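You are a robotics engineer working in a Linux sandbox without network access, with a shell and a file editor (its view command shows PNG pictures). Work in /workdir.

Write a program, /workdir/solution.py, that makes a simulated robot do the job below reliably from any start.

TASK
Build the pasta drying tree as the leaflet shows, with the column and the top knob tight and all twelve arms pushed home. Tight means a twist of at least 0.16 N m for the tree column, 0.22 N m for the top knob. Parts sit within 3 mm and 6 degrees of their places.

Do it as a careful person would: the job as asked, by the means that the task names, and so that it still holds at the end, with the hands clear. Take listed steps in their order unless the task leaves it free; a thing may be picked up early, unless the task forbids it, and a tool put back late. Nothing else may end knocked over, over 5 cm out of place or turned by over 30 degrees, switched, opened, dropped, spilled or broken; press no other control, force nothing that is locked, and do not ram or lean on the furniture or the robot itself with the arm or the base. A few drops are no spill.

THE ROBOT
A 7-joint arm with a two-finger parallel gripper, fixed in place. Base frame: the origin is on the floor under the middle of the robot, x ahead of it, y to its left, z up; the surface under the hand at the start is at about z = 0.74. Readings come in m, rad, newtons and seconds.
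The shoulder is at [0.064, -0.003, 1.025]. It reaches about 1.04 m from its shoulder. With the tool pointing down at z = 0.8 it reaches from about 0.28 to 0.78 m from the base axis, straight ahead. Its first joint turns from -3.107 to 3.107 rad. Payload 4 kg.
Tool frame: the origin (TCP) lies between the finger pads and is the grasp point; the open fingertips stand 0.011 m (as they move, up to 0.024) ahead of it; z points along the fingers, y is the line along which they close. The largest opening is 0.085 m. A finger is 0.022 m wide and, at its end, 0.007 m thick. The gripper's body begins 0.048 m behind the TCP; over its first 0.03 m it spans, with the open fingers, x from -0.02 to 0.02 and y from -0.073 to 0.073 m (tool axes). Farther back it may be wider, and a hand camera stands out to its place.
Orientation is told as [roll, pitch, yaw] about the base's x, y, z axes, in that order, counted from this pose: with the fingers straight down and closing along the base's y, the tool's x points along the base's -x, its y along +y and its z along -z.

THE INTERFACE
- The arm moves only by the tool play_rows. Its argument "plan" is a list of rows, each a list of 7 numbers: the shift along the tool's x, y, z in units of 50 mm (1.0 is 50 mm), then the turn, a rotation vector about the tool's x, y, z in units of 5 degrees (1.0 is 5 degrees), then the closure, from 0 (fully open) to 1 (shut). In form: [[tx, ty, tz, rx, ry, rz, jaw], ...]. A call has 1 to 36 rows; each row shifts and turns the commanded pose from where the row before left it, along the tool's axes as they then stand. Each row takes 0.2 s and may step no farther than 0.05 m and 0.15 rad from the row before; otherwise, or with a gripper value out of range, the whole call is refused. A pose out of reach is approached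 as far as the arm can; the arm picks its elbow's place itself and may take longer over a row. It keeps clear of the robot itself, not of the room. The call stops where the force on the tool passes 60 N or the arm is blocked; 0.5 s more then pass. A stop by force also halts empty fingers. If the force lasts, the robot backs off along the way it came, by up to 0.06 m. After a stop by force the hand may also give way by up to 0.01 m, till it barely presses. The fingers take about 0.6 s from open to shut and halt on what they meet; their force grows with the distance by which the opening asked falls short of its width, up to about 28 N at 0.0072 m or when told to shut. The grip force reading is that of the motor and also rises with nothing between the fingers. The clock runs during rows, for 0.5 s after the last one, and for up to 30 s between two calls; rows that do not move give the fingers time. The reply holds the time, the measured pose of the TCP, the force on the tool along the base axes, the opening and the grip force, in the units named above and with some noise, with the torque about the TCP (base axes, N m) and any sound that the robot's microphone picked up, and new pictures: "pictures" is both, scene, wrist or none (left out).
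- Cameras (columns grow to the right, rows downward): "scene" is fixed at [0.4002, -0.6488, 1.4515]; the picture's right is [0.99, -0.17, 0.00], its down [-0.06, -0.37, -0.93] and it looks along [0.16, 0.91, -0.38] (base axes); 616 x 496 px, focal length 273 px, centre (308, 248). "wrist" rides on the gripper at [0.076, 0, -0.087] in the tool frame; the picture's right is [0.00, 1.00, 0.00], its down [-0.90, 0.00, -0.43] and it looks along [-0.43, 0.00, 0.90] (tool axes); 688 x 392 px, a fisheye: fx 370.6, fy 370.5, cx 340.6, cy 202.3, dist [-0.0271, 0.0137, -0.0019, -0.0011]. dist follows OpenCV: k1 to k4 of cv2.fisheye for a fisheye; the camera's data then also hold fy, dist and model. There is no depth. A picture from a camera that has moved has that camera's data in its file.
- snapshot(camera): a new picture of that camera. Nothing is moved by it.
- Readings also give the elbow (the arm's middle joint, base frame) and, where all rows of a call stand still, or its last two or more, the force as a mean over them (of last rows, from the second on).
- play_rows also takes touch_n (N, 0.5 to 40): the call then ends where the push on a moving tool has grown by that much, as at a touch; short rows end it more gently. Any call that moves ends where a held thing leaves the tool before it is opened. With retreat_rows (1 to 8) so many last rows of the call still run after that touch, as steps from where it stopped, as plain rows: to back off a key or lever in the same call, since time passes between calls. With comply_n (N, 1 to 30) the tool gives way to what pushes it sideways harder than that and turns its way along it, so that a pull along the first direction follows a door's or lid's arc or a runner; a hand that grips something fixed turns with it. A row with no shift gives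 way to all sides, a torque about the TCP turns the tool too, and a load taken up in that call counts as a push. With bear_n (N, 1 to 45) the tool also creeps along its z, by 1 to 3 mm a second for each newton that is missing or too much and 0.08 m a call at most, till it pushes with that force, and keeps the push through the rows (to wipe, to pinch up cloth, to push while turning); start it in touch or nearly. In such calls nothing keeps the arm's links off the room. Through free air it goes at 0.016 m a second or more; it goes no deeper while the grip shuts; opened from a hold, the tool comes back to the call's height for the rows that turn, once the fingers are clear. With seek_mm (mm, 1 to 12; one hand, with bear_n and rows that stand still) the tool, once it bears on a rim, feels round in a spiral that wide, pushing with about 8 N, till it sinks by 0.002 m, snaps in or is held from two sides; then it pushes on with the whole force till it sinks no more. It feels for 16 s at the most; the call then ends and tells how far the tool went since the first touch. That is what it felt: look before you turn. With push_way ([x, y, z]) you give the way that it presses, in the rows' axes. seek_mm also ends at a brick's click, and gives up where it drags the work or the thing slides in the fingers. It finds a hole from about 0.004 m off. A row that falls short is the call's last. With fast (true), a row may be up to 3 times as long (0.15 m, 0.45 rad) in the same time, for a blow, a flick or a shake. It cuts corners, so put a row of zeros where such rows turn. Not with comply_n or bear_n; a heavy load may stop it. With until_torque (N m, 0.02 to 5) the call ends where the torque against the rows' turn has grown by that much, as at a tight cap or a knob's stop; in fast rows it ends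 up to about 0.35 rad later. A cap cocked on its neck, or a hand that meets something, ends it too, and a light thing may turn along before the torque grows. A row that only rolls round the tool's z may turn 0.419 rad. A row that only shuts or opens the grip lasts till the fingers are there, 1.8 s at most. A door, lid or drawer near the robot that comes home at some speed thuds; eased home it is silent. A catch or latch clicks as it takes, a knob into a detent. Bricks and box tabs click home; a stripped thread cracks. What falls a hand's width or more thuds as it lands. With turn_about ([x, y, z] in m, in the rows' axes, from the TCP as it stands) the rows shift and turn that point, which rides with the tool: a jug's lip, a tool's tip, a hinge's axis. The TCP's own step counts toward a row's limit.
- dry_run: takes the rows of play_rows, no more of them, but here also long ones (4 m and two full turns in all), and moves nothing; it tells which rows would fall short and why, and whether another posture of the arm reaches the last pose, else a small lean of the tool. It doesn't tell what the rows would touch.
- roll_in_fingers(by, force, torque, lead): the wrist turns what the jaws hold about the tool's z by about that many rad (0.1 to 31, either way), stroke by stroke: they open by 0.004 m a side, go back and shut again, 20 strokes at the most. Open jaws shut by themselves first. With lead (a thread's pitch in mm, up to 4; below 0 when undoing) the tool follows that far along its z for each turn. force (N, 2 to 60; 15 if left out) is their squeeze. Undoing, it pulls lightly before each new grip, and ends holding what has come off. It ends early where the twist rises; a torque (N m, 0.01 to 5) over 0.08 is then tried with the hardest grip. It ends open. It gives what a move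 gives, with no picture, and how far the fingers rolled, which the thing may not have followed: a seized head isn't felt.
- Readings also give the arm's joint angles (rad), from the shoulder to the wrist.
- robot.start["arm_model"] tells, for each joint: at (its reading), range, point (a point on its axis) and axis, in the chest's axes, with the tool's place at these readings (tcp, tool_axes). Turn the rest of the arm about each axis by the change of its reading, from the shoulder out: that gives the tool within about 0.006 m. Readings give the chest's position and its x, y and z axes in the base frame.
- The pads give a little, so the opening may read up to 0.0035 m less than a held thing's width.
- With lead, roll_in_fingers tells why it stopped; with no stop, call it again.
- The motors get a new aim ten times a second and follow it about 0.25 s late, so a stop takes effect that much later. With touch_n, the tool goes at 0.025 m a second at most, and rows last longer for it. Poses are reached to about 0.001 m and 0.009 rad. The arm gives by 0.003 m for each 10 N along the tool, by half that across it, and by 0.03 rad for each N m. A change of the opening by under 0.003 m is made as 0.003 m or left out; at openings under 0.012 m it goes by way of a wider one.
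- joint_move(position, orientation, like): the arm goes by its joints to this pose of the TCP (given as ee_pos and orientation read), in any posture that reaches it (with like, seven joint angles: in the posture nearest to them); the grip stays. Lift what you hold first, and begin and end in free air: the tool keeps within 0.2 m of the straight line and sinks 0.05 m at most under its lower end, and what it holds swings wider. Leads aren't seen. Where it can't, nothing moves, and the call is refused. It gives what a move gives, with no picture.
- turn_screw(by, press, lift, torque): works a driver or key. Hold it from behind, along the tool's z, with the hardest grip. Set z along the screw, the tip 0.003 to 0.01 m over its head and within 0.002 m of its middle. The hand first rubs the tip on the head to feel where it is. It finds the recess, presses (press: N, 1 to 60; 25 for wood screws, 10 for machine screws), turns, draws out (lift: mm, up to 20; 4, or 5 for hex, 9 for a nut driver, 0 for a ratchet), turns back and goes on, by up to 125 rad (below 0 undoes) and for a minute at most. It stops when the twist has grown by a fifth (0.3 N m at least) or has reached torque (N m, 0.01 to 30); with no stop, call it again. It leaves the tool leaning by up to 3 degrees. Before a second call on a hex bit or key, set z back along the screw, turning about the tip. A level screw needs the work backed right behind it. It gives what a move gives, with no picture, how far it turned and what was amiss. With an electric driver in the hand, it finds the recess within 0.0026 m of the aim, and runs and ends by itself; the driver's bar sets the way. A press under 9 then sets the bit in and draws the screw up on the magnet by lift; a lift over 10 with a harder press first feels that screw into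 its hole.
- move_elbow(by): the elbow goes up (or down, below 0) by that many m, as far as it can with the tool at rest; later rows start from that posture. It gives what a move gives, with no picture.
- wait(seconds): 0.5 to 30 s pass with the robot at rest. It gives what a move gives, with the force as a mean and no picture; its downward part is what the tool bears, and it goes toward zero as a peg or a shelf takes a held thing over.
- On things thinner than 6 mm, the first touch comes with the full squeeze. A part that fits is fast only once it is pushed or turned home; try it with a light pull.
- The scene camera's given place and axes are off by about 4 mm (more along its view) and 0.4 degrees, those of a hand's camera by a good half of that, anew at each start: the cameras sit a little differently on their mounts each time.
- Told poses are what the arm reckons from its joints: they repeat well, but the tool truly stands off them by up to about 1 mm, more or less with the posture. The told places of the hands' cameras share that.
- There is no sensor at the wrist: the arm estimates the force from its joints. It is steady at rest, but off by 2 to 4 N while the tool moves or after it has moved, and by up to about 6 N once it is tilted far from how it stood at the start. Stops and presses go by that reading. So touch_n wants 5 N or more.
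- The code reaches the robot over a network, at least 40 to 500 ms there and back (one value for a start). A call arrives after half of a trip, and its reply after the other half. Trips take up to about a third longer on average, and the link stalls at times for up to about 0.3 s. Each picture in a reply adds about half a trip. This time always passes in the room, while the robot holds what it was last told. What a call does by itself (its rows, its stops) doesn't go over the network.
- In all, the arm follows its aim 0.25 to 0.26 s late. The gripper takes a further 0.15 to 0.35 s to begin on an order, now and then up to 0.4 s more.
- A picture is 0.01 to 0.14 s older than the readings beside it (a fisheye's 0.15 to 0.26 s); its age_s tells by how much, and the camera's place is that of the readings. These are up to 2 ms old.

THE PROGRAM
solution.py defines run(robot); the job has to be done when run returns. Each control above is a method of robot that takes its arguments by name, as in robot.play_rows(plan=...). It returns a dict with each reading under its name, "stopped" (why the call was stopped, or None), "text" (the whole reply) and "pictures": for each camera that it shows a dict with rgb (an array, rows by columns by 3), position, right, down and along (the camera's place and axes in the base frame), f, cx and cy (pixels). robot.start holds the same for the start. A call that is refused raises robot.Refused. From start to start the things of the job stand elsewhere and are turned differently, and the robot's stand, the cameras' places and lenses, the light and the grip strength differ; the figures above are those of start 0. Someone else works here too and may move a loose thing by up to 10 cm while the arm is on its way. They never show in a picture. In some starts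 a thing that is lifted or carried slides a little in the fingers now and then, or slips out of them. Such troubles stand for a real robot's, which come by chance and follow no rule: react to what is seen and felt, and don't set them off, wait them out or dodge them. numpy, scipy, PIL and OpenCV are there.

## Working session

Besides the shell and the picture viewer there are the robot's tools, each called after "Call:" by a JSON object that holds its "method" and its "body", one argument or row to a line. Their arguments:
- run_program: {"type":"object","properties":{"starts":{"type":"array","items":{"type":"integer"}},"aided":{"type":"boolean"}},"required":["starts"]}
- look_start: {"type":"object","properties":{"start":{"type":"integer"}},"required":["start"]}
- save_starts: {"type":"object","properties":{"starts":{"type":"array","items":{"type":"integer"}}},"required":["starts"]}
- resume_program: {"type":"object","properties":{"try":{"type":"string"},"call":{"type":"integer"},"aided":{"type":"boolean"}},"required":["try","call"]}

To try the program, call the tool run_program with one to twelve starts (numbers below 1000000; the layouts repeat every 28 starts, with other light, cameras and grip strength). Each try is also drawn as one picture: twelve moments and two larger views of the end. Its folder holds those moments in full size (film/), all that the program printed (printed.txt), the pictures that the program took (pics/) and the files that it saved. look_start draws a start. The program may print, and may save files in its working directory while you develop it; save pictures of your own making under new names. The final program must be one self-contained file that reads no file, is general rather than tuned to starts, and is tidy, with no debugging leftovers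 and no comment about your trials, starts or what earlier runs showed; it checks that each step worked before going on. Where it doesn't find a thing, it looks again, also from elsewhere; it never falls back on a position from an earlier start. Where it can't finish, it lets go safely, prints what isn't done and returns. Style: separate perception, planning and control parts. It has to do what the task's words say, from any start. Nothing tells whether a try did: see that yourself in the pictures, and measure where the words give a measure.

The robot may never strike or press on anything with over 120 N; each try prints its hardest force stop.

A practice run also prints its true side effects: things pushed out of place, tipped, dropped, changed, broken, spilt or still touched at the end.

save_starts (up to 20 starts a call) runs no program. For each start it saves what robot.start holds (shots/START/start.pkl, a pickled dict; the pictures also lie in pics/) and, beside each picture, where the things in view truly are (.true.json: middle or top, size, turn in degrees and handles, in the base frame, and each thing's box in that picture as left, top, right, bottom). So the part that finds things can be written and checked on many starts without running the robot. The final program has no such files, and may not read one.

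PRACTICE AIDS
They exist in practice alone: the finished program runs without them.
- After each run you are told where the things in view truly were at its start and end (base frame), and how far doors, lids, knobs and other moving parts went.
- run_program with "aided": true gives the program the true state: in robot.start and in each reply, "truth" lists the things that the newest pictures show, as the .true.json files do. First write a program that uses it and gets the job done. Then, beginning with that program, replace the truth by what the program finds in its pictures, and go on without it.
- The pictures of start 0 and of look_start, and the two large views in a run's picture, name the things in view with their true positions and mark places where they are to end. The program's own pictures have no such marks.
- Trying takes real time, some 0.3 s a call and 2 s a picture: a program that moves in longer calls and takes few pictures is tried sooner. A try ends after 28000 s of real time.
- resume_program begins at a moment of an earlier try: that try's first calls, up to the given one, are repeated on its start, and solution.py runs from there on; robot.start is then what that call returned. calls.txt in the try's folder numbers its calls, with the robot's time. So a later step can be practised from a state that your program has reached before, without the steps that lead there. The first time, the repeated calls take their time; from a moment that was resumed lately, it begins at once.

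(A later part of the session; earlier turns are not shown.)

```bash
cd /workdir && cat src/00*.py src/10*.py src/50*.py
```

```text
"""Builds the pasta drying tree of the leaflet.

Order of the leaflet: column on the marble base; three times a hub and a spacer, each hub
turned 30 degrees further anticlockwise; the top knob; four arms per hub, from the bottom up.

Parts of this file: dimensions, geometry, perception, planning, control, the job.
All lengths are in metres, angles in radians, and places in the robot's base frame.
"""
import contextlib
import copy
import functools
import itertools
from dataclasses import dataclass, field, replace

import cv2
import numpy as np
from scipy import ndimage
from scipy.spatial.transform import Rotation

# ======================================================================================
# Dimensions
# ======================================================================================


@dataclass(frozen=True)
class Kind:
    """A kind of part. All are round about their own z axis, which starts at their foot."""
    name: str
    colour: str
    profile: tuple          # (height, radius) along the outline of the coloured portion
    blocks: tuple           # (from, to, radius) of the cylinders that enclose the whole part
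    grip_width: float = 0.0
    reversible: bool = False
    slope: float = 0.0      # how its axis rises when it lies on its side

    @property
    def length(self):
        return self.blocks[-1][1]

    @property
    def radius(self):
        return max(block[2] for block in self.blocks)


BASE = Kind("base", "white", ((0.021, 0.085), (0.024, 0.082)), ((0, 0.024, 0.085), (0.024, 0.038, 0.005)))
COLUMN = Kind("column", "wood",
              ((0, 0.026), (0.008, 0.026), (0.022, 0.015), (0.108, 0.015), (0.116, 0.02), (0.12, 0.02)),
              ((0, 0.02, 0.026), (0.02, 0.11, 0.015), (0.11, 0.12, 0.02), (0.12, 0.28, 0.004)), 0.030, False, -0.06)
ROD = Kind("rod", "usable", ((0, 0.004), (0.16, 0.004)), ((0, 0.16, 0.004),), 0.008)
HUB = Kind("hub", "brown", ((0, 0.028), (0.028, 0.028)), ((0, 0.028, 0.028),), 0.056, True)
SPACER = Kind("spacer", "wood", ((0, 0.014), (0.02, 0.014)), ((0, 0.02, 0.014),), 0.028, True)
KNOB = Kind("knob", "green",
            ((0, 0.012), (0.008, 0.012), (0.012, 0.0154), (0.018, 0.0175), (0.024, 0.0175), (0.030, 0.0154),
             (0.035, 0.011), (0.039, 0.003)), ((0, 0.039, 0.018),), 0.034, False, 0.29)
ARM = Kind("arm", "wood", ((0, 0.0045), (0.0015, 0.006), (0.1585, 0.006), (0.16, 0.0045)),
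           ((0, 0.16, 0.006),), 0.012, True)

KIT = {COLUMN: 1, HUB: 3, SPACER: 3, KNOB: 1, ARM: 12}

TABLE_Z = 0.74
BASE_HEIGHT, SHOULDER_HEIGHT = 0.024, 0.12
HOLE_RADIUS, HOLE_BOTTOM = 0.0066, 0.0095
KNOB_CENTRE, THREAD_PITCH = 0.021, 0.00125
FREE_DROP = 0.0085          # how far the column and the knob go over their screws before the threads meet
HUB_STAGGER, ARM_DROOP = np.radians(30), np.radians(3.5)
COLUMN_TORQUE, KNOB_TORQUE = 0.16, 0.22
RACK_LENGTH, RACK_WIDTH, RACK_HEIGHT, RACK_FLOOR, RAIL_OFFSET = 0.26, 0.12, 0.022, 0.006, 0.052
LEAFLET_WIDTH, LEAFLET_HEIGHT, LEAFLET_LEAN = 0.42, 0.30, 0.33

MAX_OPENING, PAD_WIDTH, SET_DOWN_GAP = 0.0853, 0.022, 0.005
CAMERA_PLACE = np.array([0.076, 0.0, -0.087])
CAMERA_REACH = np.radians(52.5)     # how far off the tool's z the hand camera sees, past the fingers

UP = np.array([0.0, 0.0, 1.0])
TOOL_DOWN = np.diag([-1.0, 1.0, -1.0])
FELL_SHORT = "it fell short"


class Trouble(Exception):
    """A step did not work; the message says what was seen or felt."""


class NoWay(Trouble):
    """A pose cannot be reached."""


class Lost(Trouble):
    """A thing is not where it was last seen."""


class BadGrip(Trouble):
    """The part in the hand cannot be fitted as it is held."""


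# ======================================================================================
# Geometry
# ======================================================================================

def unit(v):
    v = np.asarray(v, float)
    return v / np.maximum(np.linalg.norm(v, axis=-1, keepdims=True), 1e-12)


def dot(a, b):
    return np.sum(a * b, axis=-1)


def ramp(x, low, high):
    """0 up to low and 1 from high on; high may be the smaller one."""
    return np.clip((x - low) / (high - low), 0, 1)


def wrap(angle, period=2 * np.pi):
    return (np.asarray(angle) + period / 2) % period - period / 2


def heading(angle):
    """Level unit vector(s) at this angle from the x axis."""
    angle = np.asarray(angle, float)
    return np.stack([np.cos(angle), np.sin(angle), np.zeros_like(angle)], -1)


def bearing(v):
    return np.arctan2(v[..., 1], v[..., 0])


def at_height(point, z):
    return np.array([point[0], point[1], z], float)


def level_distance(a, b):
    return np.hypot(a[..., 0] - b[..., 0], a[..., 1] - b[..., 1])


def about(axis, angle):
    """Rotation matrix, or stack of them, about the coordinate axis 0, 1 or 2."""
    angle = np.asarray(angle, float)
    i, j = (axis + 1) % 3, (axis + 2) % 3
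    m = np.zeros(angle.shape + (3, 3))
    m[..., axis, axis] = 1.0
    m[..., i, i] = m[..., j, j] = np.cos(angle)
    m[..., j, i] = np.sin(angle)
    m[..., i, j] = -np.sin(angle)
    return m


def turn_matrix(rotvec):
    return Rotation.from_rotvec(rotvec).as_matrix()


def turn_vector(matrix):
    return Rotation.from_matrix(matrix).as_rotvec()


def axes_along(direction):
    """Axes whose z is this direction and whose y is level."""
    return about(2, bearing(direction)) @ about(1, np.arccos(np.clip(unit(direction)[2], -1, 1)))


def tool_axes(camera_side, lean=0.0):
    """Axes of the downward tool with the hand camera towards the bearing camera_side.

    A positive lean moves the wrist to the camera's side.
    """
    return about(2, camera_side) @ about(1, lean) @ about(0, np.pi)


@dataclass
class Pose:
    """A place and axes (columns); both may be stacks."""
    p: np.ndarray
    R: np.ndarray

    def __matmul__(self, other):
        return Pose(self.p + (self.R @ other.p[..., None])[..., 0], self.R @ other.R)

    def __getitem__(self, index):
        return Pose(self.p[index], self.R[index])

    def inverse(self):
        back = np.swapaxes(self.R, -1, -2)
        return Pose(-(back @ self.p[..., None])[..., 0], back)

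    @property
    def axis(self):
        return self.R[..., 2]

    def world(self, local):
        return self.p + np.asarray(local) @ self.R.T

    def local(self, point):
        return (np.asarray(point) - self.p) @ self.R

    def shifted(self, by):
        return Pose(self.p + by, self.R)

    def advanced(self, distance):
        """Shifted along its own z."""
        return self.shifted(distance * self.axis)

    def turned(self, centre, rotvec):
        m = turn_matrix(rotvec)
        return Pose(centre + m @ (self.p - centre), m @ self.R)

    def towards(self, other, fraction):
        step = turn_vector(other.R @ self.R.T)
        return Pose(self.p + fraction * (other.p - self.p), turn_matrix(fraction * step) @ self.R)

    def gap(self, other):
        return (float(np.linalg.norm(other.p - self.p)),
                float(np.linalg.norm(turn_vector(other.R @ self.R.T))))


def upright(place, yaw=0.0):
    return Pose(np.asarray(place, float), about(2, yaw))


def spin(angle):
    """The pure turn(s) about z."""
    return Pose(np.zeros(np.shape(angle) + (3,)), about(2, angle))


def stack(poses):
    return Pose(np.array([s.p for s in poses]), np.array([s.R for s in poses]))


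def holding(local, point, R):
    """The pose with axes R that brings its point local to point."""
    return Pose(np.asarray(point) - R @ np.asarray(local), R)


def cylinder_distance(local, low, high, radius):
    radial = np.hypot(local[..., 0], local[..., 1]) - radius
    axial = np.abs(local[..., 2] - (low + high) / 2) - (high - low) / 2
    return np.hypot(np.maximum(radial, 0), np.maximum(axial, 0)) + np.minimum(np.maximum(radial, axial), 0)


@dataclass(eq=False)
class Part:
    """A part with the pose of its foot; support is the share of its outline that was seen."""
    kind: Kind
    pose: Pose
    support: float = 0.0

    @property
    def middle(self):
        return self.pose.advanced(self.kind.length / 2).p

    @property
    def standing(self):
        return self.pose.axis[2] > 0.9

    @property
    def plumb(self):
        return self.pose.axis[2] > 0.9999

    def reversed(self):
        return self.pose @ Pose(self.kind.length * UP, about(0, np.pi))

    def core(self):
        """Points along the axis of the coloured portion."""
        return self.pose.world(np.outer(np.linspace(0.1, 0.9, 7) * self.kind.profile[-1][0], UP))

    def distance(self, pts):
        local = self.pose.local(pts)
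        return np.min([cylinder_distance(local, *block) for block in self.kind.blocks], axis=0)

    def hulls(self):
        """Sets of points whose convex hulls enclose the part."""
        round_ = heading(np.linspace(0, 2 * np.pi, 12, endpoint=False))
        return [self.pose.world(np.vstack([(radius + 0.003) * round_ + z * UP for z in np.linspace(low, high, 4)]))
                for low, high, radius in self.kind.blocks]

    def spheres(self):
        """Rows of (x, y, z, radius) that enclose the part."""
        rows = []
        for low, high, radius in self.kind.blocks:
            inset = min(radius, high - low) / 2
            heights = np.linspace(low + inset, high - inset, int((high - low) / max(radius, 0.008) / 1.5) + 1)
            rows += [(*self.pose.advanced(z).p, radius) for z in heights]
        return np.array(rows)


def lying(kind, ground, yaw):
    """A part on its side, with the middle of its coloured portion over this point of the ground."""
    heights, radii = np.array(kind.profile).T
    centre = heights[-1] / 2
    rise = np.max(radii * np.cos(kind.slope) - (heights - centre) * np.sin(kind.slope))
    return Part(kind, holding(centre * UP, ground + rise * UP, axes_along(heading(yaw) + np.tan(kind.slope) * UP)))


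def stacked(parts):
    """One part with the outline of these parts, which stand one on the other."""
    foot = parts[0].pose.p
    profile = [(z + part.pose.p[2] - foot[2], radius) for part in parts for z, radius in part.kind.profile]
    profile = tuple((z + 1e-5 * i, radius) for i, (z, radius) in enumerate(profile))
    return Part(Kind("tree", "timber", profile, ((0, profile[-1][0], HUB.radius),)), upright(foot))


def stack_height(level):
    """The height of the foot of a hub; for level 3 that of the knob."""
    return TABLE_Z + BASE_HEIGHT + SHOULDER_HEIGHT + level * (HUB.length + SPACER.length)


def hole_poses(hub_pose):
    """The poses of level arms that are fully in the four holes of a hub."""
    ways = heading(bearing(hub_pose.R[:, 0]) + np.arange(4) * np.pi / 2)
    return [Pose(hub_pose.advanced(HUB.length / 2).p + HOLE_BOTTOM * way, axes_along(way)) for way in ways]


def hanging(hole, swing=0.0):
    """An arm in the hole with this pose; it droops in its socket, and may be swung aside."""
    mouth = hole.advanced(HUB.radius - HOLE_BOTTOM).p
    return Part(ARM, hole.turned(mouth, ARM_DROOP * np.cross(UP, hole.axis) + swing * UP))


@dataclass(eq=False)
class Box:
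    pose: Pose
    half: np.ndarray

    def distance(self, pts):
        d = np.abs(self.pose.local(pts)) - self.half
        return np.linalg.norm(np.maximum(d, 0), axis=-1) + np.minimum(d.max(-1), 0)

    def hulls(self):
        return [self.pose.world(self.half * list(itertools.product(np.linspace(-1, 1, 5), repeat=3)))]

    def covers(self, pts, margin=0.0):
        """Whether the points lie over or under this upright box, widened by the margin."""
        return np.all(np.abs(self.pose.local(pts)[..., :2]) < self.half[:2] + margin, axis=-1)


@dataclass(eq=False)
class Wall:
    """Everything behind a plane."""
    point: np.ndarray
    normal: np.ndarray

    def distance(self, pts):
        return (pts - self.point) @ self.normal


def fingertip_reach(opening):
    """How far the fingertips stand ahead of the TCP; the fingers swing on 57.5 mm links."""
    return float(np.sqrt(0.0575 ** 2 - (opening / 2 - 0.0057) ** 2)) - 0.033


# ======================================================================================
# Planning: grasps
# ======================================================================================

def grasp(kind, lean, out, level, camera_high=False):
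    """The tool's pose in a part's frame, with the wrist leaning from the part's z towards its x.

    The middle of the fingertips stands at x = out and z = level.
    """
    axes = tool_axes(0.0, lean) @ about(2, np.pi * camera_high)
    return holding(fingertip_reach(kind.grip_width) * UP, (out, 0, level), axes)


def arm_grasps():
    """Grasps across an arm; the best are near its middle and let the hand camera see its tip."""
    for tilt, level, bite, high in itertools.product(
            (-0.6, -0.45, -0.3, -0.2, -0.1, 0.0, 0.15, 0.3, 0.45, 0.6), (0.08, 0.095, 0.11, 0.125, 0.145),
            (0.0045, 0.009), (True, False)):
        pose = grasp(ARM, np.pi / 2 + tilt, PAD_WIDTH / 2 * abs(np.sin(tilt)) - bite, level, high)
        to_tip = pose.inverse().p - CAMERA_PLACE
        blind = not 0 < np.arctan2(-to_tip[0], to_tip[2]) < CAMERA_REACH
        yield pose, 0.8 * abs(tilt + 0.2) + 4 * (level - 0.08) + 0.5 * blind + 0.1 * (not high) + 0.05 * (bite < 0.005)


def column_grasps():
    for lean, level in itertools.product((0.7, 0.85, 1.05, 1.3), (0.055, 0.07)):
        yield grasp(COLUMN, lean, -0.009, level), 0.3 * abs(lean - 0.85) + 3 * abs(level - 0.07)


def knob_grasps():
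    for lean, high in itertools.product((0.0, 0.25, 0.5, 0.8, 1.1), (False, True)):
        level = KNOB_CENTRE - 0.012 * np.cos(lean) + 0.003 * np.sin(lean)
        yield grasp(KNOB, lean, -0.008 * np.sin(lean), level, high), 0.5 * lean + 0.05 * high


def ring_grasps(kind):
    """Grasps of a hub or spacer; leaning ones keep the gripper's body off the rod."""
    for lean, depth, high in itertools.product((0.0, 0.35, 0.65, 0.8, 0.95), (0.009, 0.004), (False, True)):
        pose = grasp(kind, lean, -depth * np.sin(lean), 0.004 + PAD_WIDTH / 2 * np.sin(lean), high)
        yield pose, 0.5 * abs(lean - 0.8) + 0.1 * (depth < 0.005) + 0.3 * high


@functools.cache
def grasp_choices(kind):
    """A stack of grasps for this kind of part, and how much each is disliked."""
    makers = {ARM: arm_grasps, COLUMN: column_grasps, KNOB: knob_grasps}
    poses, costs = zip(*(makers[kind]() if kind in makers else ring_grasps(kind)))
    grasps, body = stack(poses), body_spheres(kind.grip_width)
    free = clearance(carried(grasps, body), body[:, 3], [Part(kind, upright(np.zeros(3)))]) > 0.002
    return grasps[free], np.array(costs)[free]


def open_width(kind, swivel=0.0):
    """The opening with which the fingers come up to a part, which may lie askew between them."""
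    return kind.grip_width + (0.014 if kind is ARM else 0.022) + 0.03 * abs(swivel)


def swivelled(tools, angle):
    """The tool poses turned about the vertical through the shut fingertips."""
    turn, tip = about(2, angle), fingertip_reach(ARM.grip_width) * tools.axis
< truncated lines 409-492 >
...s.advanced(-self.BACK_OFF), wide), (poses.shifted(self.LIFT * UP), shut)], [part])

    def place_ease(self, kind, target, poses):
        wide, shut = open_width(kind), kind.grip_width
        ease = self.ease([(poses, wide), (poses.shifted(target.way_out), shut),
                          (poses.shifted(target.way_out / 2), shut), (poses.advanced(-self.RETREAT), wide)])
        spheres = Part(kind, target.pose.shifted(target.way_out)).spheres()
        room = clearance(spheres[None, :, :3], spheres[:, 3], self.scene.fixtures())[0]
        return np.minimum(ease, (room - 0.003) / 0.02)

    def placing_table(self, kind, targets, among=slice(None)):
        """For each grasp the ease of the best target; a keyed part may turn out to have any yaw."""
        grasps, best = grasp_choices(kind)[0][among], []
        for target in targets:
            ease = self.place_ease(kind, target, turned_frames(target.pose, self.PLACE_ROLLS)[None] @ grasps[:, None])
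            best.append(ease.reshape(len(ease), 4, -1).max(1).min(1) if target.keyed else ease.max(1))
        return np.max(best, 0)

    @staticmethod
    def pick_frames(part, rolls):
        """All the poses of a loose part that are alike."""
        ends = [part.pose] + ([part.reversed()] if part.kind.reversible and not part.standing else [])
        return stack([frame for end in ends for frame in turned_frames(end, rolls)])

    def best_pick(self, part, placing, posture):
        """The best pick of the part, given the ease of placing it with each grasp; or None.

        An arm that cannot be taken as it lies is taken askew, so that the closing fingers swivel it.
        """
        if placing.max() <= 0:
            return None
        pick = self.swivelling_pick(part, placing, posture, 0.0)
        if pick or part.kind is not ARM:
            return pick
        picks = [self.swivelling_pick(part, placing, posture, swivel) for swivel in self.SWIVELS]
        return max(filter(None, picks), key=lambda pick: pick.score, default=None)

    def swivelling_pick(self, part, placing, posture, swivel):
        useful = np.flatnonzero(placing > 0)
        grasps, costs = (values[useful, None] for values in grasp_choices(part.kind))
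        straight = self.pick_frames(part, self.PICK_ROLLS)[None] @ grasps
        poses = swivelled(straight, swivel)
        ease, later, roll = self.pick_ease(part, poses, swivel), placing[useful, None], self.kin.inverse(poses)[..., 5]
        for angle in (swivel / 2, swivel) if swivel else ():
            ease[self.room(part, swivelled(straight, angle) @ grasps.inverse()) < 0] = -1
        score = np.minimum(ease, later) + 0.3 * (ease + later) - costs - 1.5 * abs(swivel)
        score -= 0.01 * np.abs(roll - posture[5]) + 0.5 * np.abs(poses.R[..., 2, 1])
        best = np.unravel_index(np.argmax(np.where(ease > 0, score, -np.inf)), score.shape)
        if ease[best] <= 0:
            return None
        hold = grasps[best[0], 0]
        return Pick(part, poses[best] @ hold.inverse(), hold, open_width(part.kind, swivel), float(score[best]))

    def room(self, part, frames):
        """How much room the loose part would have in these poses."""
        spheres = Part(part.kind, upright(np.zeros(3))).spheres()
        pts = carried(frames, spheres).reshape(-1, len(spheres), 3) + 0.002 * UP
        room = clearance(pts, spheres[:, 3], self.scene.obstacles(part)[1:] + [self.scene.near_edge()])
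        return room.reshape(frames.p.shape[:-1])

    def any_pick(self, part):
        """The best pick of the part, whatever is to be done with it; or None."""
        return self.best_pick(part, np.ones(len(grasp_choices(part.kind)[1])), np.zeros(6))

    def cornered(self, part):
        """Whether the part could not be picked up even if all other loose parts were gone."""
        return GraspPlanner(self.kin, replace(self.scene, loose=[])).any_pick(part) is None

    def next_pick(self, kind, placing, posture):
        """The pick to do next: an easy one of a part that was seen well; the tree's surroundings first."""
        def appeal(part):
            from_tree = level_distance(part.middle, self.scene.base.middle)
            return 2 * min(self.scene.trust(part), 0.6) - 3 * min(from_tree, 0.36) - 3 * self.covered(part)

        best, best_merit = None, -np.inf
        for part in sorted(self.scene.of_kind(kind), key=appeal, reverse=True):
            if appeal(part) + self.GOOD_PICK <= best_merit:
                break
            pick = self.best_pick(part, placing, posture)
            if pick and (merit := appeal(part) + min(pick.score, self.GOOD_PICK)) > best_merit:
                best, best_merit = pick, merit
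        return best

    def covered(self, part):
        """Whether another loose part lies across this one."""
        spheres = part.spheres()
        others = [other for other in self.scene.loose if other is not part and other.middle[2] > part.middle[2]]
        return clearance(spheres[None, :, :3] + 0.012 * UP, spheres[:, 3], others)[0] < -0.003

    def placings(self, held, targets, posture):
        """Pairs of a target and the pose in which the held part can be brought there, best first."""
        options = []
        for target in targets:
            quarters = target.pose @ spin(np.arange(4) * np.pi / 2)
            frames = quarters if target.keyed else turned_frames(target.pose, self.PLACE_ROLLS)
            poses = frames @ held.grasp
            ease = self.place_ease(held.kind, target, poses)
            score = ease - 0.02 * np.abs(self.kin.inverse(poses)[:, 5] - posture[5]) - 0.6 * (1 + poses.axis[:, 2])
            options += [(score[i], target, frames[i]) for i in np.flatnonzero(ease > 0)]
        return [option[1:] for option in sorted(options, key=lambda option: -option[0])]

    def mounted_grip(self, part, grasps, costs, posture, turn=0.0):
        """The best frame and grasp for taking hold of a mounted part and turning it by this angle."""
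        frames, holds = turned_frames(part.pose, self.PLACE_ROLLS)[None], grasps[:, None]
        stations = [((frames @ spin(angle) @ holds).advanced(back), open_width(part.kind))
                    for angle in {0.0, turn / 2, turn} for back in (0, -self.RETREAT)]
        ease, poses = self.ease(stations, [part]), frames @ holds
        score = ease - 0.03 * np.abs(self.kin.inverse(poses)[..., 5] - posture[5]) - np.array(costs)[:, None]
        score -= 0.0 if part.standing else 0.5 * np.abs(self.PLACE_ROLLS)
        hold, frame = np.unravel_index(np.argmax(np.where(ease > 0, score, -np.inf)), ease.shape)
        if ease[hold, frame] <= 0:
            raise NoWay(f"there is no room to take hold of the {part.kind.name}")
        return frames[0, frame], grasps[hold]

    def free_places(self, kind, near):
        """Targets a little above the bare table for putting a part aside, the nearest to a point first."""
        table, half = self.scene.table, ARM.length / 2 if kind is ARM else 0.0
        grid = np.meshgrid(*(np.arange(0.06 - h, h - 0.05, 0.03) for h in table.half[:2]), [0.012])
        spots = table.pose.world(np.stack(grid, -1).reshape(-1, 3))
        spots = spots[np.abs(self.kin.range_of(spots) - 0.5) < 0.2]
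        tree = Part(BASE, self.scene.base.pose)
        obstacles, options = self.scene.uprights() + self.scene.racks + [self.scene.near_edge()], []
        for way in heading(np.arange(8 if kind is ARM else 1) * np.pi / 4):
            pts = spots[:, None] + np.outer(np.linspace(-half, half, 7), way)
            room = np.minimum(clearance(pts, kind.radius, obstacles), tree.distance(pts).min(1) - 0.1)
            for spot, gap in zip(spots[room > 0.015], room[room > 0.015]):
                foot = at_height(spot - half * way, TABLE_Z + SET_DOWN_GAP)
                pose = Pose(foot + ARM.radius * UP, axes_along(way)) if kind is ARM else upright(foot)
                options.append((level_distance(spot, near) - 12 * gap, Target(pose, self.LIFT * UP)))
        options.sort(key=lambda option: option[0])
        return [target for _, target in options[:30:3] + options[30::max(1, len(options) // 20)]]

    def best_viewpoints(self, poses, costs, spheres, posture):
        """Those of the poses at which there is room for the hand with these spheres, best first."""
        q = self.kin.inverse(poses)
        gaps = self.kin.gaps(q, spheres, self.scene.obstacles())
        ease = np.minimum(self.kin.margin(q) / 0.15, (gaps - 0.012) / 0.02)
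        order = np.argsort(costs - np.minimum(ease, 1) + 0.03 * np.abs(q[:, 5] - posture[5]))
        return [poses[i] for i in order if ease[i] > 0]

    def first_hub_yaw(self):
        """The yaw of the bottom hub at which the hardest of the twelve arms is easiest to fit."""
        costs = grasp_choices(ARM)[1]
        among = np.flatnonzero(costs < 1.3)[::2]

        def quality(hole):
            ease = self.placing_table(ARM, [hole_target(hole)], among)
            return np.max(np.where(ease > 0, ease - costs[among], -3))

        def merit(yaw):
            seats = [upright(self.scene.on_axis(stack_height(i)), yaw + i * HUB_STAGGER) for i in range(3)]
            qualities = [quality(hole) for seat in seats for hole in hole_poses(seat)]
            return min(qualities) + np.mean(qualities)

        return max(np.radians(np.arange(0, 90, 10)), key=merit)


@dataclass
class Push:
    """The fingertips meet a part at this point, facing this way, and go on by the shift."""
    point: np.ndarray
    way: np.ndarray
    shift: np.ndarray

    @property
    def aside(self):
        return self.shift - (self.shift @ self.way) * self.way

    def outcome(self, part, share=1.0):
        """The part after this share of the push; what goes aside swings it round its far end."""
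        lever = 2 * (self.point - part.middle)
        pose = part.pose.turned(self.point - lever, share * np.cross(lever, self.aside) / (lever @ lever))
        return replace(part, pose=pose.shifted(share * (self.shift - self.aside)))


class ShovePlanner:
    """Plans how the shut fingers push a part over the ground, out of a corner or into reach."""

    RUN_UP, LIFT, VEER = 0.007, 0.05, 0.6

    def __init__(self, planner, part):
        self.planner, self.part = planner, part
        marks = np.arange(-0.006, 0.0061, 0.001)
        nudges = np.array(list(itertools.product(marks, marks, [0.0])))
        room = np.minimum(planner.room(part, stack([part.pose.shifted(nudge) for nudge in nudges])), 0)
        best = np.argmax(room - 0.2 * np.linalg.norm(nudges, axis=1))
        self.nudge, self.least_room = nudges[best], room[best] - 0.001

    def pushes(self):
        part, kind = self.part, self.part.kind
        for eighth in range(0, 8, 1 if part.standing else 2):
            way = heading(bearing(part.pose.R[:, 0 if part.standing else 2]) + eighth * np.pi / 4)
            on_end = not part.standing and eighth % 4 == 0
            point = part.middle - (kind.length / 2 * part.pose.axis * (1 - eighth / 2) if on_end else kind.radius * way)
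            for length in (0.03, 0.06, 0.09, 0.12, 0.16, 0.21)[:None if on_end else 3]:
                for veer in (0, -self.VEER, self.VEER) if on_end and length < 0.1 else (0,):
                    yield Push(point, way, length * heading(bearing(way) + veer))

    def passable(self, push):
        """Whether the part gets no deeper into anything; nudge takes it out of what it leans on."""
        poses = stack([push.outcome(self.part, share).pose.shifted(self.nudge) for share in np.linspace(0.1, 1, 10)])
        return self.planner.room(self.part, poses).min() > self.least_room

    def worth(self, push):
        """How easy the part is to pick up afterwards, less the length and the uncertainty of the push."""
        scene, moved = self.planner.scene, push.outcome(self.part)
        after = replace(scene, loose=[part for part in scene.loose if part is not self.part])
        pick = GraspPlanner(self.planner.kin, after).any_pick(moved)
        gain = min(pick.score, 0.8) if pick else -3 * self.planner.kin.range_of(moved.middle)
        return gain - 2 * np.linalg.norm(push.shift) - 0.5 * (np.linalg.norm(push.aside) > 0.001)

    def touching(self, push):
        """Tool poses in which the shut fingertips touch the part and do not lean over it."""
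        part, point, way, poses = self.part, push.point, push.way, []
        fingers, side = finger_spheres(0.0), np.cross(UP, way)
        ground = part.pose.p[2] if part.standing else max(TABLE_Z, point[2] - part.kind.radius)
        for lean, eighth, quarter in itertools.product((0.0, 0.25, 0.5, 0.8, 1.1), range(2, 7), range(4)):
            R = tool_axes(bearing(way) + eighth * np.pi / 4, lean) @ about(2, quarter * np.pi / 2)
            pts = fingers[:, :3] @ R.T
            tip = pts[pts[:, 2] < pts[:, 2].min() + 0.006]
            place = at_height(point - ((tip @ way).max() + 0.0035) * way, ground + 0.006 - tip[:, 2].min())
            left, right = (tip @ side).max() + 0.001, (tip @ side).min() - 0.001
            poses += [Pose(place - aside * side, R) for aside in ((left + right) / 2, left, right)]
        return stack(poses)

    def plan(self):
        """The best push, and the tool's poses above its start, at its start, at the touch and at its end."""
        for push in sorted(filter(self.passable, self.pushes()), key=self.worth, reverse=True):
            steps = np.cumsum([self.LIFT * UP - self.RUN_UP * push.way, -self.LIFT * UP, (self.RUN_UP + 0.003) * push.way,
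                               *[push.shift / 4] * 4, -0.004 * push.way, self.LIFT * UP], axis=0)
            poses = self.touching(push)
            ease = self.planner.ease([(poses.shifted(self.nudge + step), 0.0) for step in steps], [self.part])
            merit = ease - 0.3 * (1 + poses.axis[:, 2]) - 0.3 * (np.arange(len(ease)) % 3 > 0)
            if ease.max() > 0:
                best = poses[np.argmax(np.where(ease > 0, merit, -np.inf))]
                return push, [best.shifted(step) for step in steps[[0, 1, 2, 6]]]
        raise Lost(f"the {self.part.kind.name} lies where it can neither be picked up nor pushed away")


def hole_target(hole):
    return Target(hole, 0.03 * hole.axis)


def aimed_at(point, side, slant, distance, down, across=0.0):
    """The tool pose whose camera sees the point from this side, so far off the vertical and from so far.

    The line of sight lies by the angles down and across off the tool's z.
    """
    ray = about(1, -down) @ about(0, -across) @ UP
    lean = np.arccos(min(np.cos(slant) / np.cos(across), 0.9999)) - down
    return holding(CAMERA_PLACE + distance * ray, point, tool_axes(side - bearing(-tool_axes(0.0, lean) @ ray), lean))


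def search_offsets(first, second, count):
    """Shifts by whole multiples of two steps, from the middle outwards."""
    cells = sorted(itertools.product(range(-3, 4), repeat=2), key=lambda cell: (np.hypot(cell[0], 1.2 * cell[1]), cell))
    return [a * first + b * second for a, b in cells[:count]]
```

```bash
cd /workdir && sed -n 58,150p src/50_grasps.py; cat src/40_planning.py
```

```text
def swivelled(tools, angle):
    """The tool poses turned about the vertical through the shut fingertips."""
    turn, tip = about(2, angle), fingertip_reach(ARM.grip_width) * tools.axis
    return Pose(tools.p + tip - tip @ turn.T, turn @ tools.R)


def turned_frames(pose, rolls):
    """The pose turned about its z: all round if it stands, else by the rolls from x up."""
    if abs(pose.axis[2]) > 0.7:
        return pose @ spin(np.radians(np.arange(0, 360, 15)))
    return Pose(pose.p, axes_along(pose.axis)) @ spin(np.pi + np.array(rolls))


@dataclass
class Target:
    """A place for a part: its pose there, and the straight way in as the shift back out."""
    pose: Pose
    way_out: np.ndarray
    keyed: bool = False     # only quarter turns about its z are alike


@dataclass
class Pick:
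    part: Part
    frame: Pose             # the part's pose once it is held, turned or reversed so that the grasp applies
    grasp: Pose
    opening: float
    score: float

    @property
    def tool(self):
        return self.frame @ self.grasp

    def spun(self, turn):
        """The same pick with the part's frame turned about its z."""
        return replace(self, frame=self.frame @ spin(turn), grasp=spin(-turn) @ self.grasp)


@dataclass
class Held:
    """A part in the hand, with the tool's pose in its frame."""
    kind: Kind
    grasp: Pose

    def part(self, tool):
        return Part(self.kind, tool @ self.grasp.inverse())

    def spheres(self):
        return self.part(upright(np.zeros(3))).spheres()


class GraspPlanner:
    """Rates tool poses: an ease of 1 is comfortable, one of 0 or less is not possible."""

    BACK_OFF, LIFT, RETREAT, GOOD_PICK = 0.08, 0.06, 0.05, 1.3
    PICK_ROLLS = (0, -0.1, 0.1, -0.2, 0.2, -0.4, 0.4)
    PLACE_ROLLS = (0, -0.25, 0.25, -0.5, 0.5, -0.8, 0.8)
    SWIVELS = (-0.3, 0.3, -0.6, 0.6)

    def __init__(self, kinematics, scene):
        self.kin, self.scene = kinematics, scene

    def ease(self, stations, without=()):
        """The least ease over the stations, which are pairs of a stack of poses and an opening."""
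        shape = stations[0][0].p.shape[:-1]
        flat = [Pose(poses.p.reshape(-1, 3), np.broadcast_to(poses.R, shape + (3, 3)).reshape(-1, 3, 3))
                for poses, _ in stations]
        postures = [self.kin.inverse(poses) for poses in flat]
        ease = np.minimum(1, np.min([self.kin.margin(q) for q in postures], 0) / 0.25)
        ease[np.ptp([q[:, 5] for q in postures], axis=0) > np.pi] = -1
        grounds, uprights = self.scene.grounds(), self.scene.uprights(*without)
        for poses, q, (_, opening) in zip(flat, postures, stations):
            alive = np.flatnonzero(ease > 0)
            if len(alive):
                fingers = finger_spheres(opening)
                pts = carried(poses[alive], fingers)
                ease[alive] = np.min([
                    ease[alive],
                    (clearance(pts, fingers[:, 3], grounds) - 0.0005) / 0.001,
                    (clearance(pts, fingers[:, 3], uprights) - 0.001) / 0.005,
                    (self.kin.gaps(q[alive], body_spheres(opening), grounds + uprights) - 0.003) / 0.012], 0)
        return ease.reshape(shape)

    def pick_ease(self, part, poses, swivel=0.0):
        wide, shut = open_width(part.kind, swivel), part.kind.grip_width
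        return self.ease([(poses, shut), (poses, wide), (poses.advanced(-0.03), wide),
                          (poses.advanced(-self.BACK_OFF), wide), (poses.shifted(self.LIFT * UP), shut)], [part])

    def place_ease(self, kind, target, poses):
        wide, shut = open_width(kind), kind.grip_width
        ease = self.ease([(poses, wide), (poses.shifted(target.way_out), shut),
                          (poses.shifted(target.way_out / 2), shut), (poses.advanced(-self.RETREAT), wide)])
        spheres = Part(kind, target.pose.shifted(target.way_out)).spheres()
# ======================================================================================
# Planning: kinematics, clearances, paths
# ======================================================================================

def finger_spheres(opening):
    """Rows of (x, y, z, radius) in the tool frame that fill the two finger pads."""
    tip, inner = fingertip_reach(opening), opening / 2
    one = [(x, inner + 0.0035, tip - s, 0.0035)
           for s in (0.0035, 0.010, 0.017, 0.024, 0.031) for x in (-0.0078, 0.0, 0.0078)]
    one += [(x, inner + 0.008, tip - s, 0.005) for s in (0.020, 0.030) for x in (-0.005, 0.005)]
    return np.array(one + [(x, -y, z, r) for x, y, z, r in one])


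def body_spheres(opening):
    """The same for the finger links, the gripper's body, the cameras and the wrist."""
    tip, inner = fingertip_reach(opening), opening / 2
    one = [(x, inner + 0.008, tip - 0.045, 0.009) for x in (-0.011, 0.011)]
    one += [(x, inner + 0.023, tip - 0.051, 0.009) for x in (-0.006, 0.006)]
    one += [(0, 0.027, -0.066, 0.02), (0, 0.044 + inner / 4, -0.066, 0.02), (0.06, 0.025, -0.14, 0.025)]
    middle = [(0, 0, -0.068, 0.02), (-0.044, 0, -0.088, 0.016), (-0.044, 0, -0.106, 0.016),
              (0.080, 0, -0.094, 0.024), (0.05, 0, -0.11, 0.014), (0, 0, -0.31, 0.055)]
    middle += [(0, 0, -z, 0.04) for z in (0.115, 0.145, 0.18, 0.22, 0.26)]
    return np.array(one + [(x, -y, z, r) for x, y, z, r in one] + middle)


def hand_spheres(opening):
    return np.vstack([finger_spheres(opening), body_spheres(opening)])


def carried(poses, spheres):
    return poses.p[..., None, :] + spheres[:, :3] @ np.swapaxes(poses.R, -1, -2)


def clearance(pts, radii, obstacles):
    """For each set of spheres the smallest gap to the obstacles; gaps over 5 cm are not told apart."""
    gap = np.full(len(pts), 0.05)
    centres = pts.mean(1)
    spans = (np.linalg.norm(pts - centres[:, None], axis=-1) + radii).max(1)
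    for shape in obstacles:
        near = shape.distance(centres) - spans < gap
        if near.any():
            gap[near] = np.minimum(gap[near], (shape.distance(pts[near]) - radii).min(-1))
    return gap


class Kinematics:
    """The arm with its elbow up: a posture is joints 1, 2, 4, 5, 6 and 7."""

    LOW = np.array([-2.9, -0.6, 0.16, -2.4, 0.35, -2.95])
    HIGH = np.array([2.9, 1.7, 2.47, 2.4, 2.0, 2.95])
    LINK_RADIUS, ELBOW_PLAY = 0.055, 0.04

    def __init__(self, start):
        model = start["arm_model"]
        point = np.array(model["point"])
        chest, axes = np.array(start["chest position"]), np.array(start["chest axes"])
        self.shoulder = chest + np.array([point[0, 0], point[0, 1], point[1, 2]]) @ axes
        self.upper = np.linalg.norm(point[3] - point[1])
        self.fore = np.linalg.norm(point[5] - point[3])
        self.hand = np.linalg.norm(np.array(model["tcp"]) - point[5])

    def inverse(self, poses):
        d = poses.p - self.hand * poses.R[..., 2] - self.shoulder
        out = np.hypot(d[..., 0], d[..., 1])
        bend = (out ** 2 + d[..., 2] ** 2 - self.upper ** 2 - self.fore ** 2) / (2 * self.upper * self.fore)
        q1, q4 = bearing(d), np.arccos(np.clip(bend, -1, 1))
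        q2 = np.arctan2(out, d[..., 2]) - np.arctan2(self.fore * np.sin(q4), self.upper + self.fore * np.cos(q4))
        m = np.swapaxes(about(2, q1) @ about(1, q2 + q4), -1, -2) @ poses.R @ about(2, np.pi)
        q5 = -np.arctan2(m[..., 1, 2], m[..., 0, 2])
        q6 = np.arccos(np.clip(m[..., 2, 2], -1, 1))
        q7 = -np.arctan2(m[..., 2, 1], -m[..., 2, 0])
        return np.stack([q1, q2, q4, q5, q6, q7], -1)

    def forward(self, q):
        """Elbow, wrist and tool pose."""
        upper = about(2, q[..., 0]) @ about(1, q[..., 1])
        fore = upper @ about(1, q[..., 2])
        R = fore @ about(2, -q[..., 3]) @ about(1, q[..., 4]) @ about(2, np.pi - q[..., 5])
        elbow = self.shoulder + self.upper * upper[..., 2]
        wrist = elbow + self.fore * fore[..., 2]
        return elbow, wrist, Pose(wrist + self.hand * R[..., 2], R)

    def margin(self, q):
        """How far the posture is from the nearest end of a joint's working range."""
        return np.minimum(q - self.LOW, self.HIGH - q).min(-1)

    def link_clearance(self, q, obstacles):
        elbow, wrist, _ = self.forward(q)
        fore, upper = np.arange(6) / 6, np.array([0.15, 0.3, 0.45])
        pts = [elbow + t * (wrist - elbow) for t in fore] + [elbow + t * (self.shoulder - elbow) for t in upper]
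        return clearance(np.stack(pts, -2), self.LINK_RADIUS + self.ELBOW_PLAY * (1 - np.r_[fore, upper]), obstacles)

    def gaps(self, q, spheres, obstacles):
        """The least room between the arm with these spheres on its tool, the obstacles and itself."""
        elbow, _, poses = self.forward(q)
        pts, upper = carried(poses, spheres), (elbow - self.shoulder)[:, None]
        along = np.clip(dot(pts - self.shoulder, upper) / self.upper ** 2, 0, 1)
        own = np.linalg.norm(pts - self.shoulder - along[..., None] * upper, axis=-1) - spheres[:, 3] - self.LINK_RADIUS
        return np.min([own.min(1), clearance(pts, spheres[:, 3], obstacles), self.link_clearance(q, obstacles)], 0)

    def bearing_of(self, point):
        return bearing(np.asarray(point) - self.shoulder)

    def range_of(self, point):
        return level_distance(point, self.shoulder)


class RoadMap:
    """Finds a path between two postures that is straight in joint space from corner to corner."""

    MARGINS = ((0.02, 0.2), (0.008, 0.04))      # the room wanted, and how fast it has to grow from the ends
    EFFORT = np.array([1.6, 1.6, 1.2, 1.0, 1.0, 1.0])
    MAX_CHECKS = 500

    def __init__(self, kinematics, q_from, q_to, spheres, obstacles):
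        self.kin, self.spheres, self.obstacles = kinematics, spheres, obstacles
        self.nodes = np.array([q_from, q_to])
        self.end_gaps = self.kin.gaps(self.nodes, spheres, obstacles)
        self.end_places = carried(self.kin.forward(self.nodes)[2], spheres[::8])
        self.edges = {}

    def legs(self):
        """Dense stacks of tool poses from corner to corner, or None."""
        chain = [0, 1]
        if not self.clear(0, 1, 0):
            self.nodes = np.vstack([self.nodes, self.candidates()])
            chain = self.search(0) or self.search(1)
        return chain and [self.kin.forward(self.between(a, b, 0.01))[2] for a, b in zip(chain, chain[1:])]

    def candidates(self):
        """Postures beside both ends, and ones above the direct way that are drawn in or upright."""
        ends, found = self.nodes[:2], []
        poses = self.kin.forward(ends)[2]
        for way, distance in itertools.product(itertools.product((-1, 0, 1), (-1, 0, 1), (-1, 0)), (0.04, 0.11)):
            for rise in (0, distance):
                found.append(self.postures(poses.shifted(distance * poses.R @ unit(way) + rise * UP), ends))
        line = np.linspace(*ends, 5)
        poses = self.kin.forward(line)[2]
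        righting = turn_matrix(unit(np.cross(poses.axis, -UP)) * np.arccos(np.clip(-poses.axis[:, 2:], -1, 1)))
        for rise, inward, R in itertools.product(
                (0.03, 0.08, 0.15, 0.23, 0.32, 0.42), (0.0, 0.08, 0.17, 0.28, -0.08), (poses.R, righting @ poses.R)):
            found.append(self.postures(Pose(poses.p + rise * UP - inward * heading(line[:, 0]), R), line))
        q = np.vstack(found)
        q = np.vstack([q, q + np.random.default_rng(0).normal(0, (0.25, 0.15, 0.15, 0.3, 0.3, 0.8), q.shape)])
        return q[self.kin.margin(q) >= 0]

    def postures(self, poses, like):
        q = self.kin.inverse(poses)
        q[:, 5] = np.clip(like[:, 5] + wrap(q[:, 5] - like[:, 5]), self.kin.LOW[5], self.kin.HIGH[5])
        return q

    def free(self, q):
        """For each of the margins, which of the postures keep it."""
        places = carried(self.kin.forward(q)[2], self.spheres[::8])
        travel = np.linalg.norm(places[:, None] - self.end_places, axis=-1).mean(-1)
        gaps = self.kin.gaps(q, self.spheres, self.obstacles)
        return [gaps >= np.minimum(room, (self.end_gaps - 0.001 + growth * travel).min(1))
                for room, growth in self.MARGINS]

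    def between(self, a, b, step):
        one, other = self.nodes[[a, b]]
        return np.linspace(one, other, int(np.abs(other - one).max() / step) + 2)

    def clear(self, a, b, tier):
        edge = min(a, b), max(a, b)
        if edge not in self.edges:
            self.edges[edge] = [free.all() for free in self.free(self.between(a, b, 0.035))]
        return self.edges[edge][tier]

    def search(self, tier):
        """Grows a tree of nodes from each end, short detours first, until the two meet."""
        cost = np.linalg.norm((self.nodes[:, None] - self.nodes) * self.EFFORT, axis=-1)
        free, trees = self.free(self.nodes)[tier], ({0: None}, {1: None})
        order = [node for node in np.argsort(cost[0] + cost[1]) if free[node] and node > 1]
        limit = len(self.edges) + self.MAX_CHECKS
        for node in [1] + order[:30] + order[::7] + order:
            for end, tree in enumerate(trees):
                if node not in tree:
                    near = sorted(tree, key=lambda other: cost[node, other])[:2] + [end]
                    tree.update(itertools.islice(((node, other) for other in near if self.clear(node, other, tier)), 1))
            if node in trees[0] and node in trees[1]:
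                return self.shortened(self.branch(trees[0], node)[::-1] + self.branch(trees[1], node)[1:], tier)
            if len(self.edges) > limit:
                break
        return None

    @staticmethod
    def branch(tree, node):
        chain = [node]
        while tree[chain[-1]] is not None:
            chain.append(tree[chain[-1]])
        return chain

    def shortened(self, chain, tier):
        kept = chain[:1]
        while kept[-1] != chain[-1]:
            kept.append(next(node for node in chain[::-1] if self.clear(kept[-1], node, tier)))
        return kept
```

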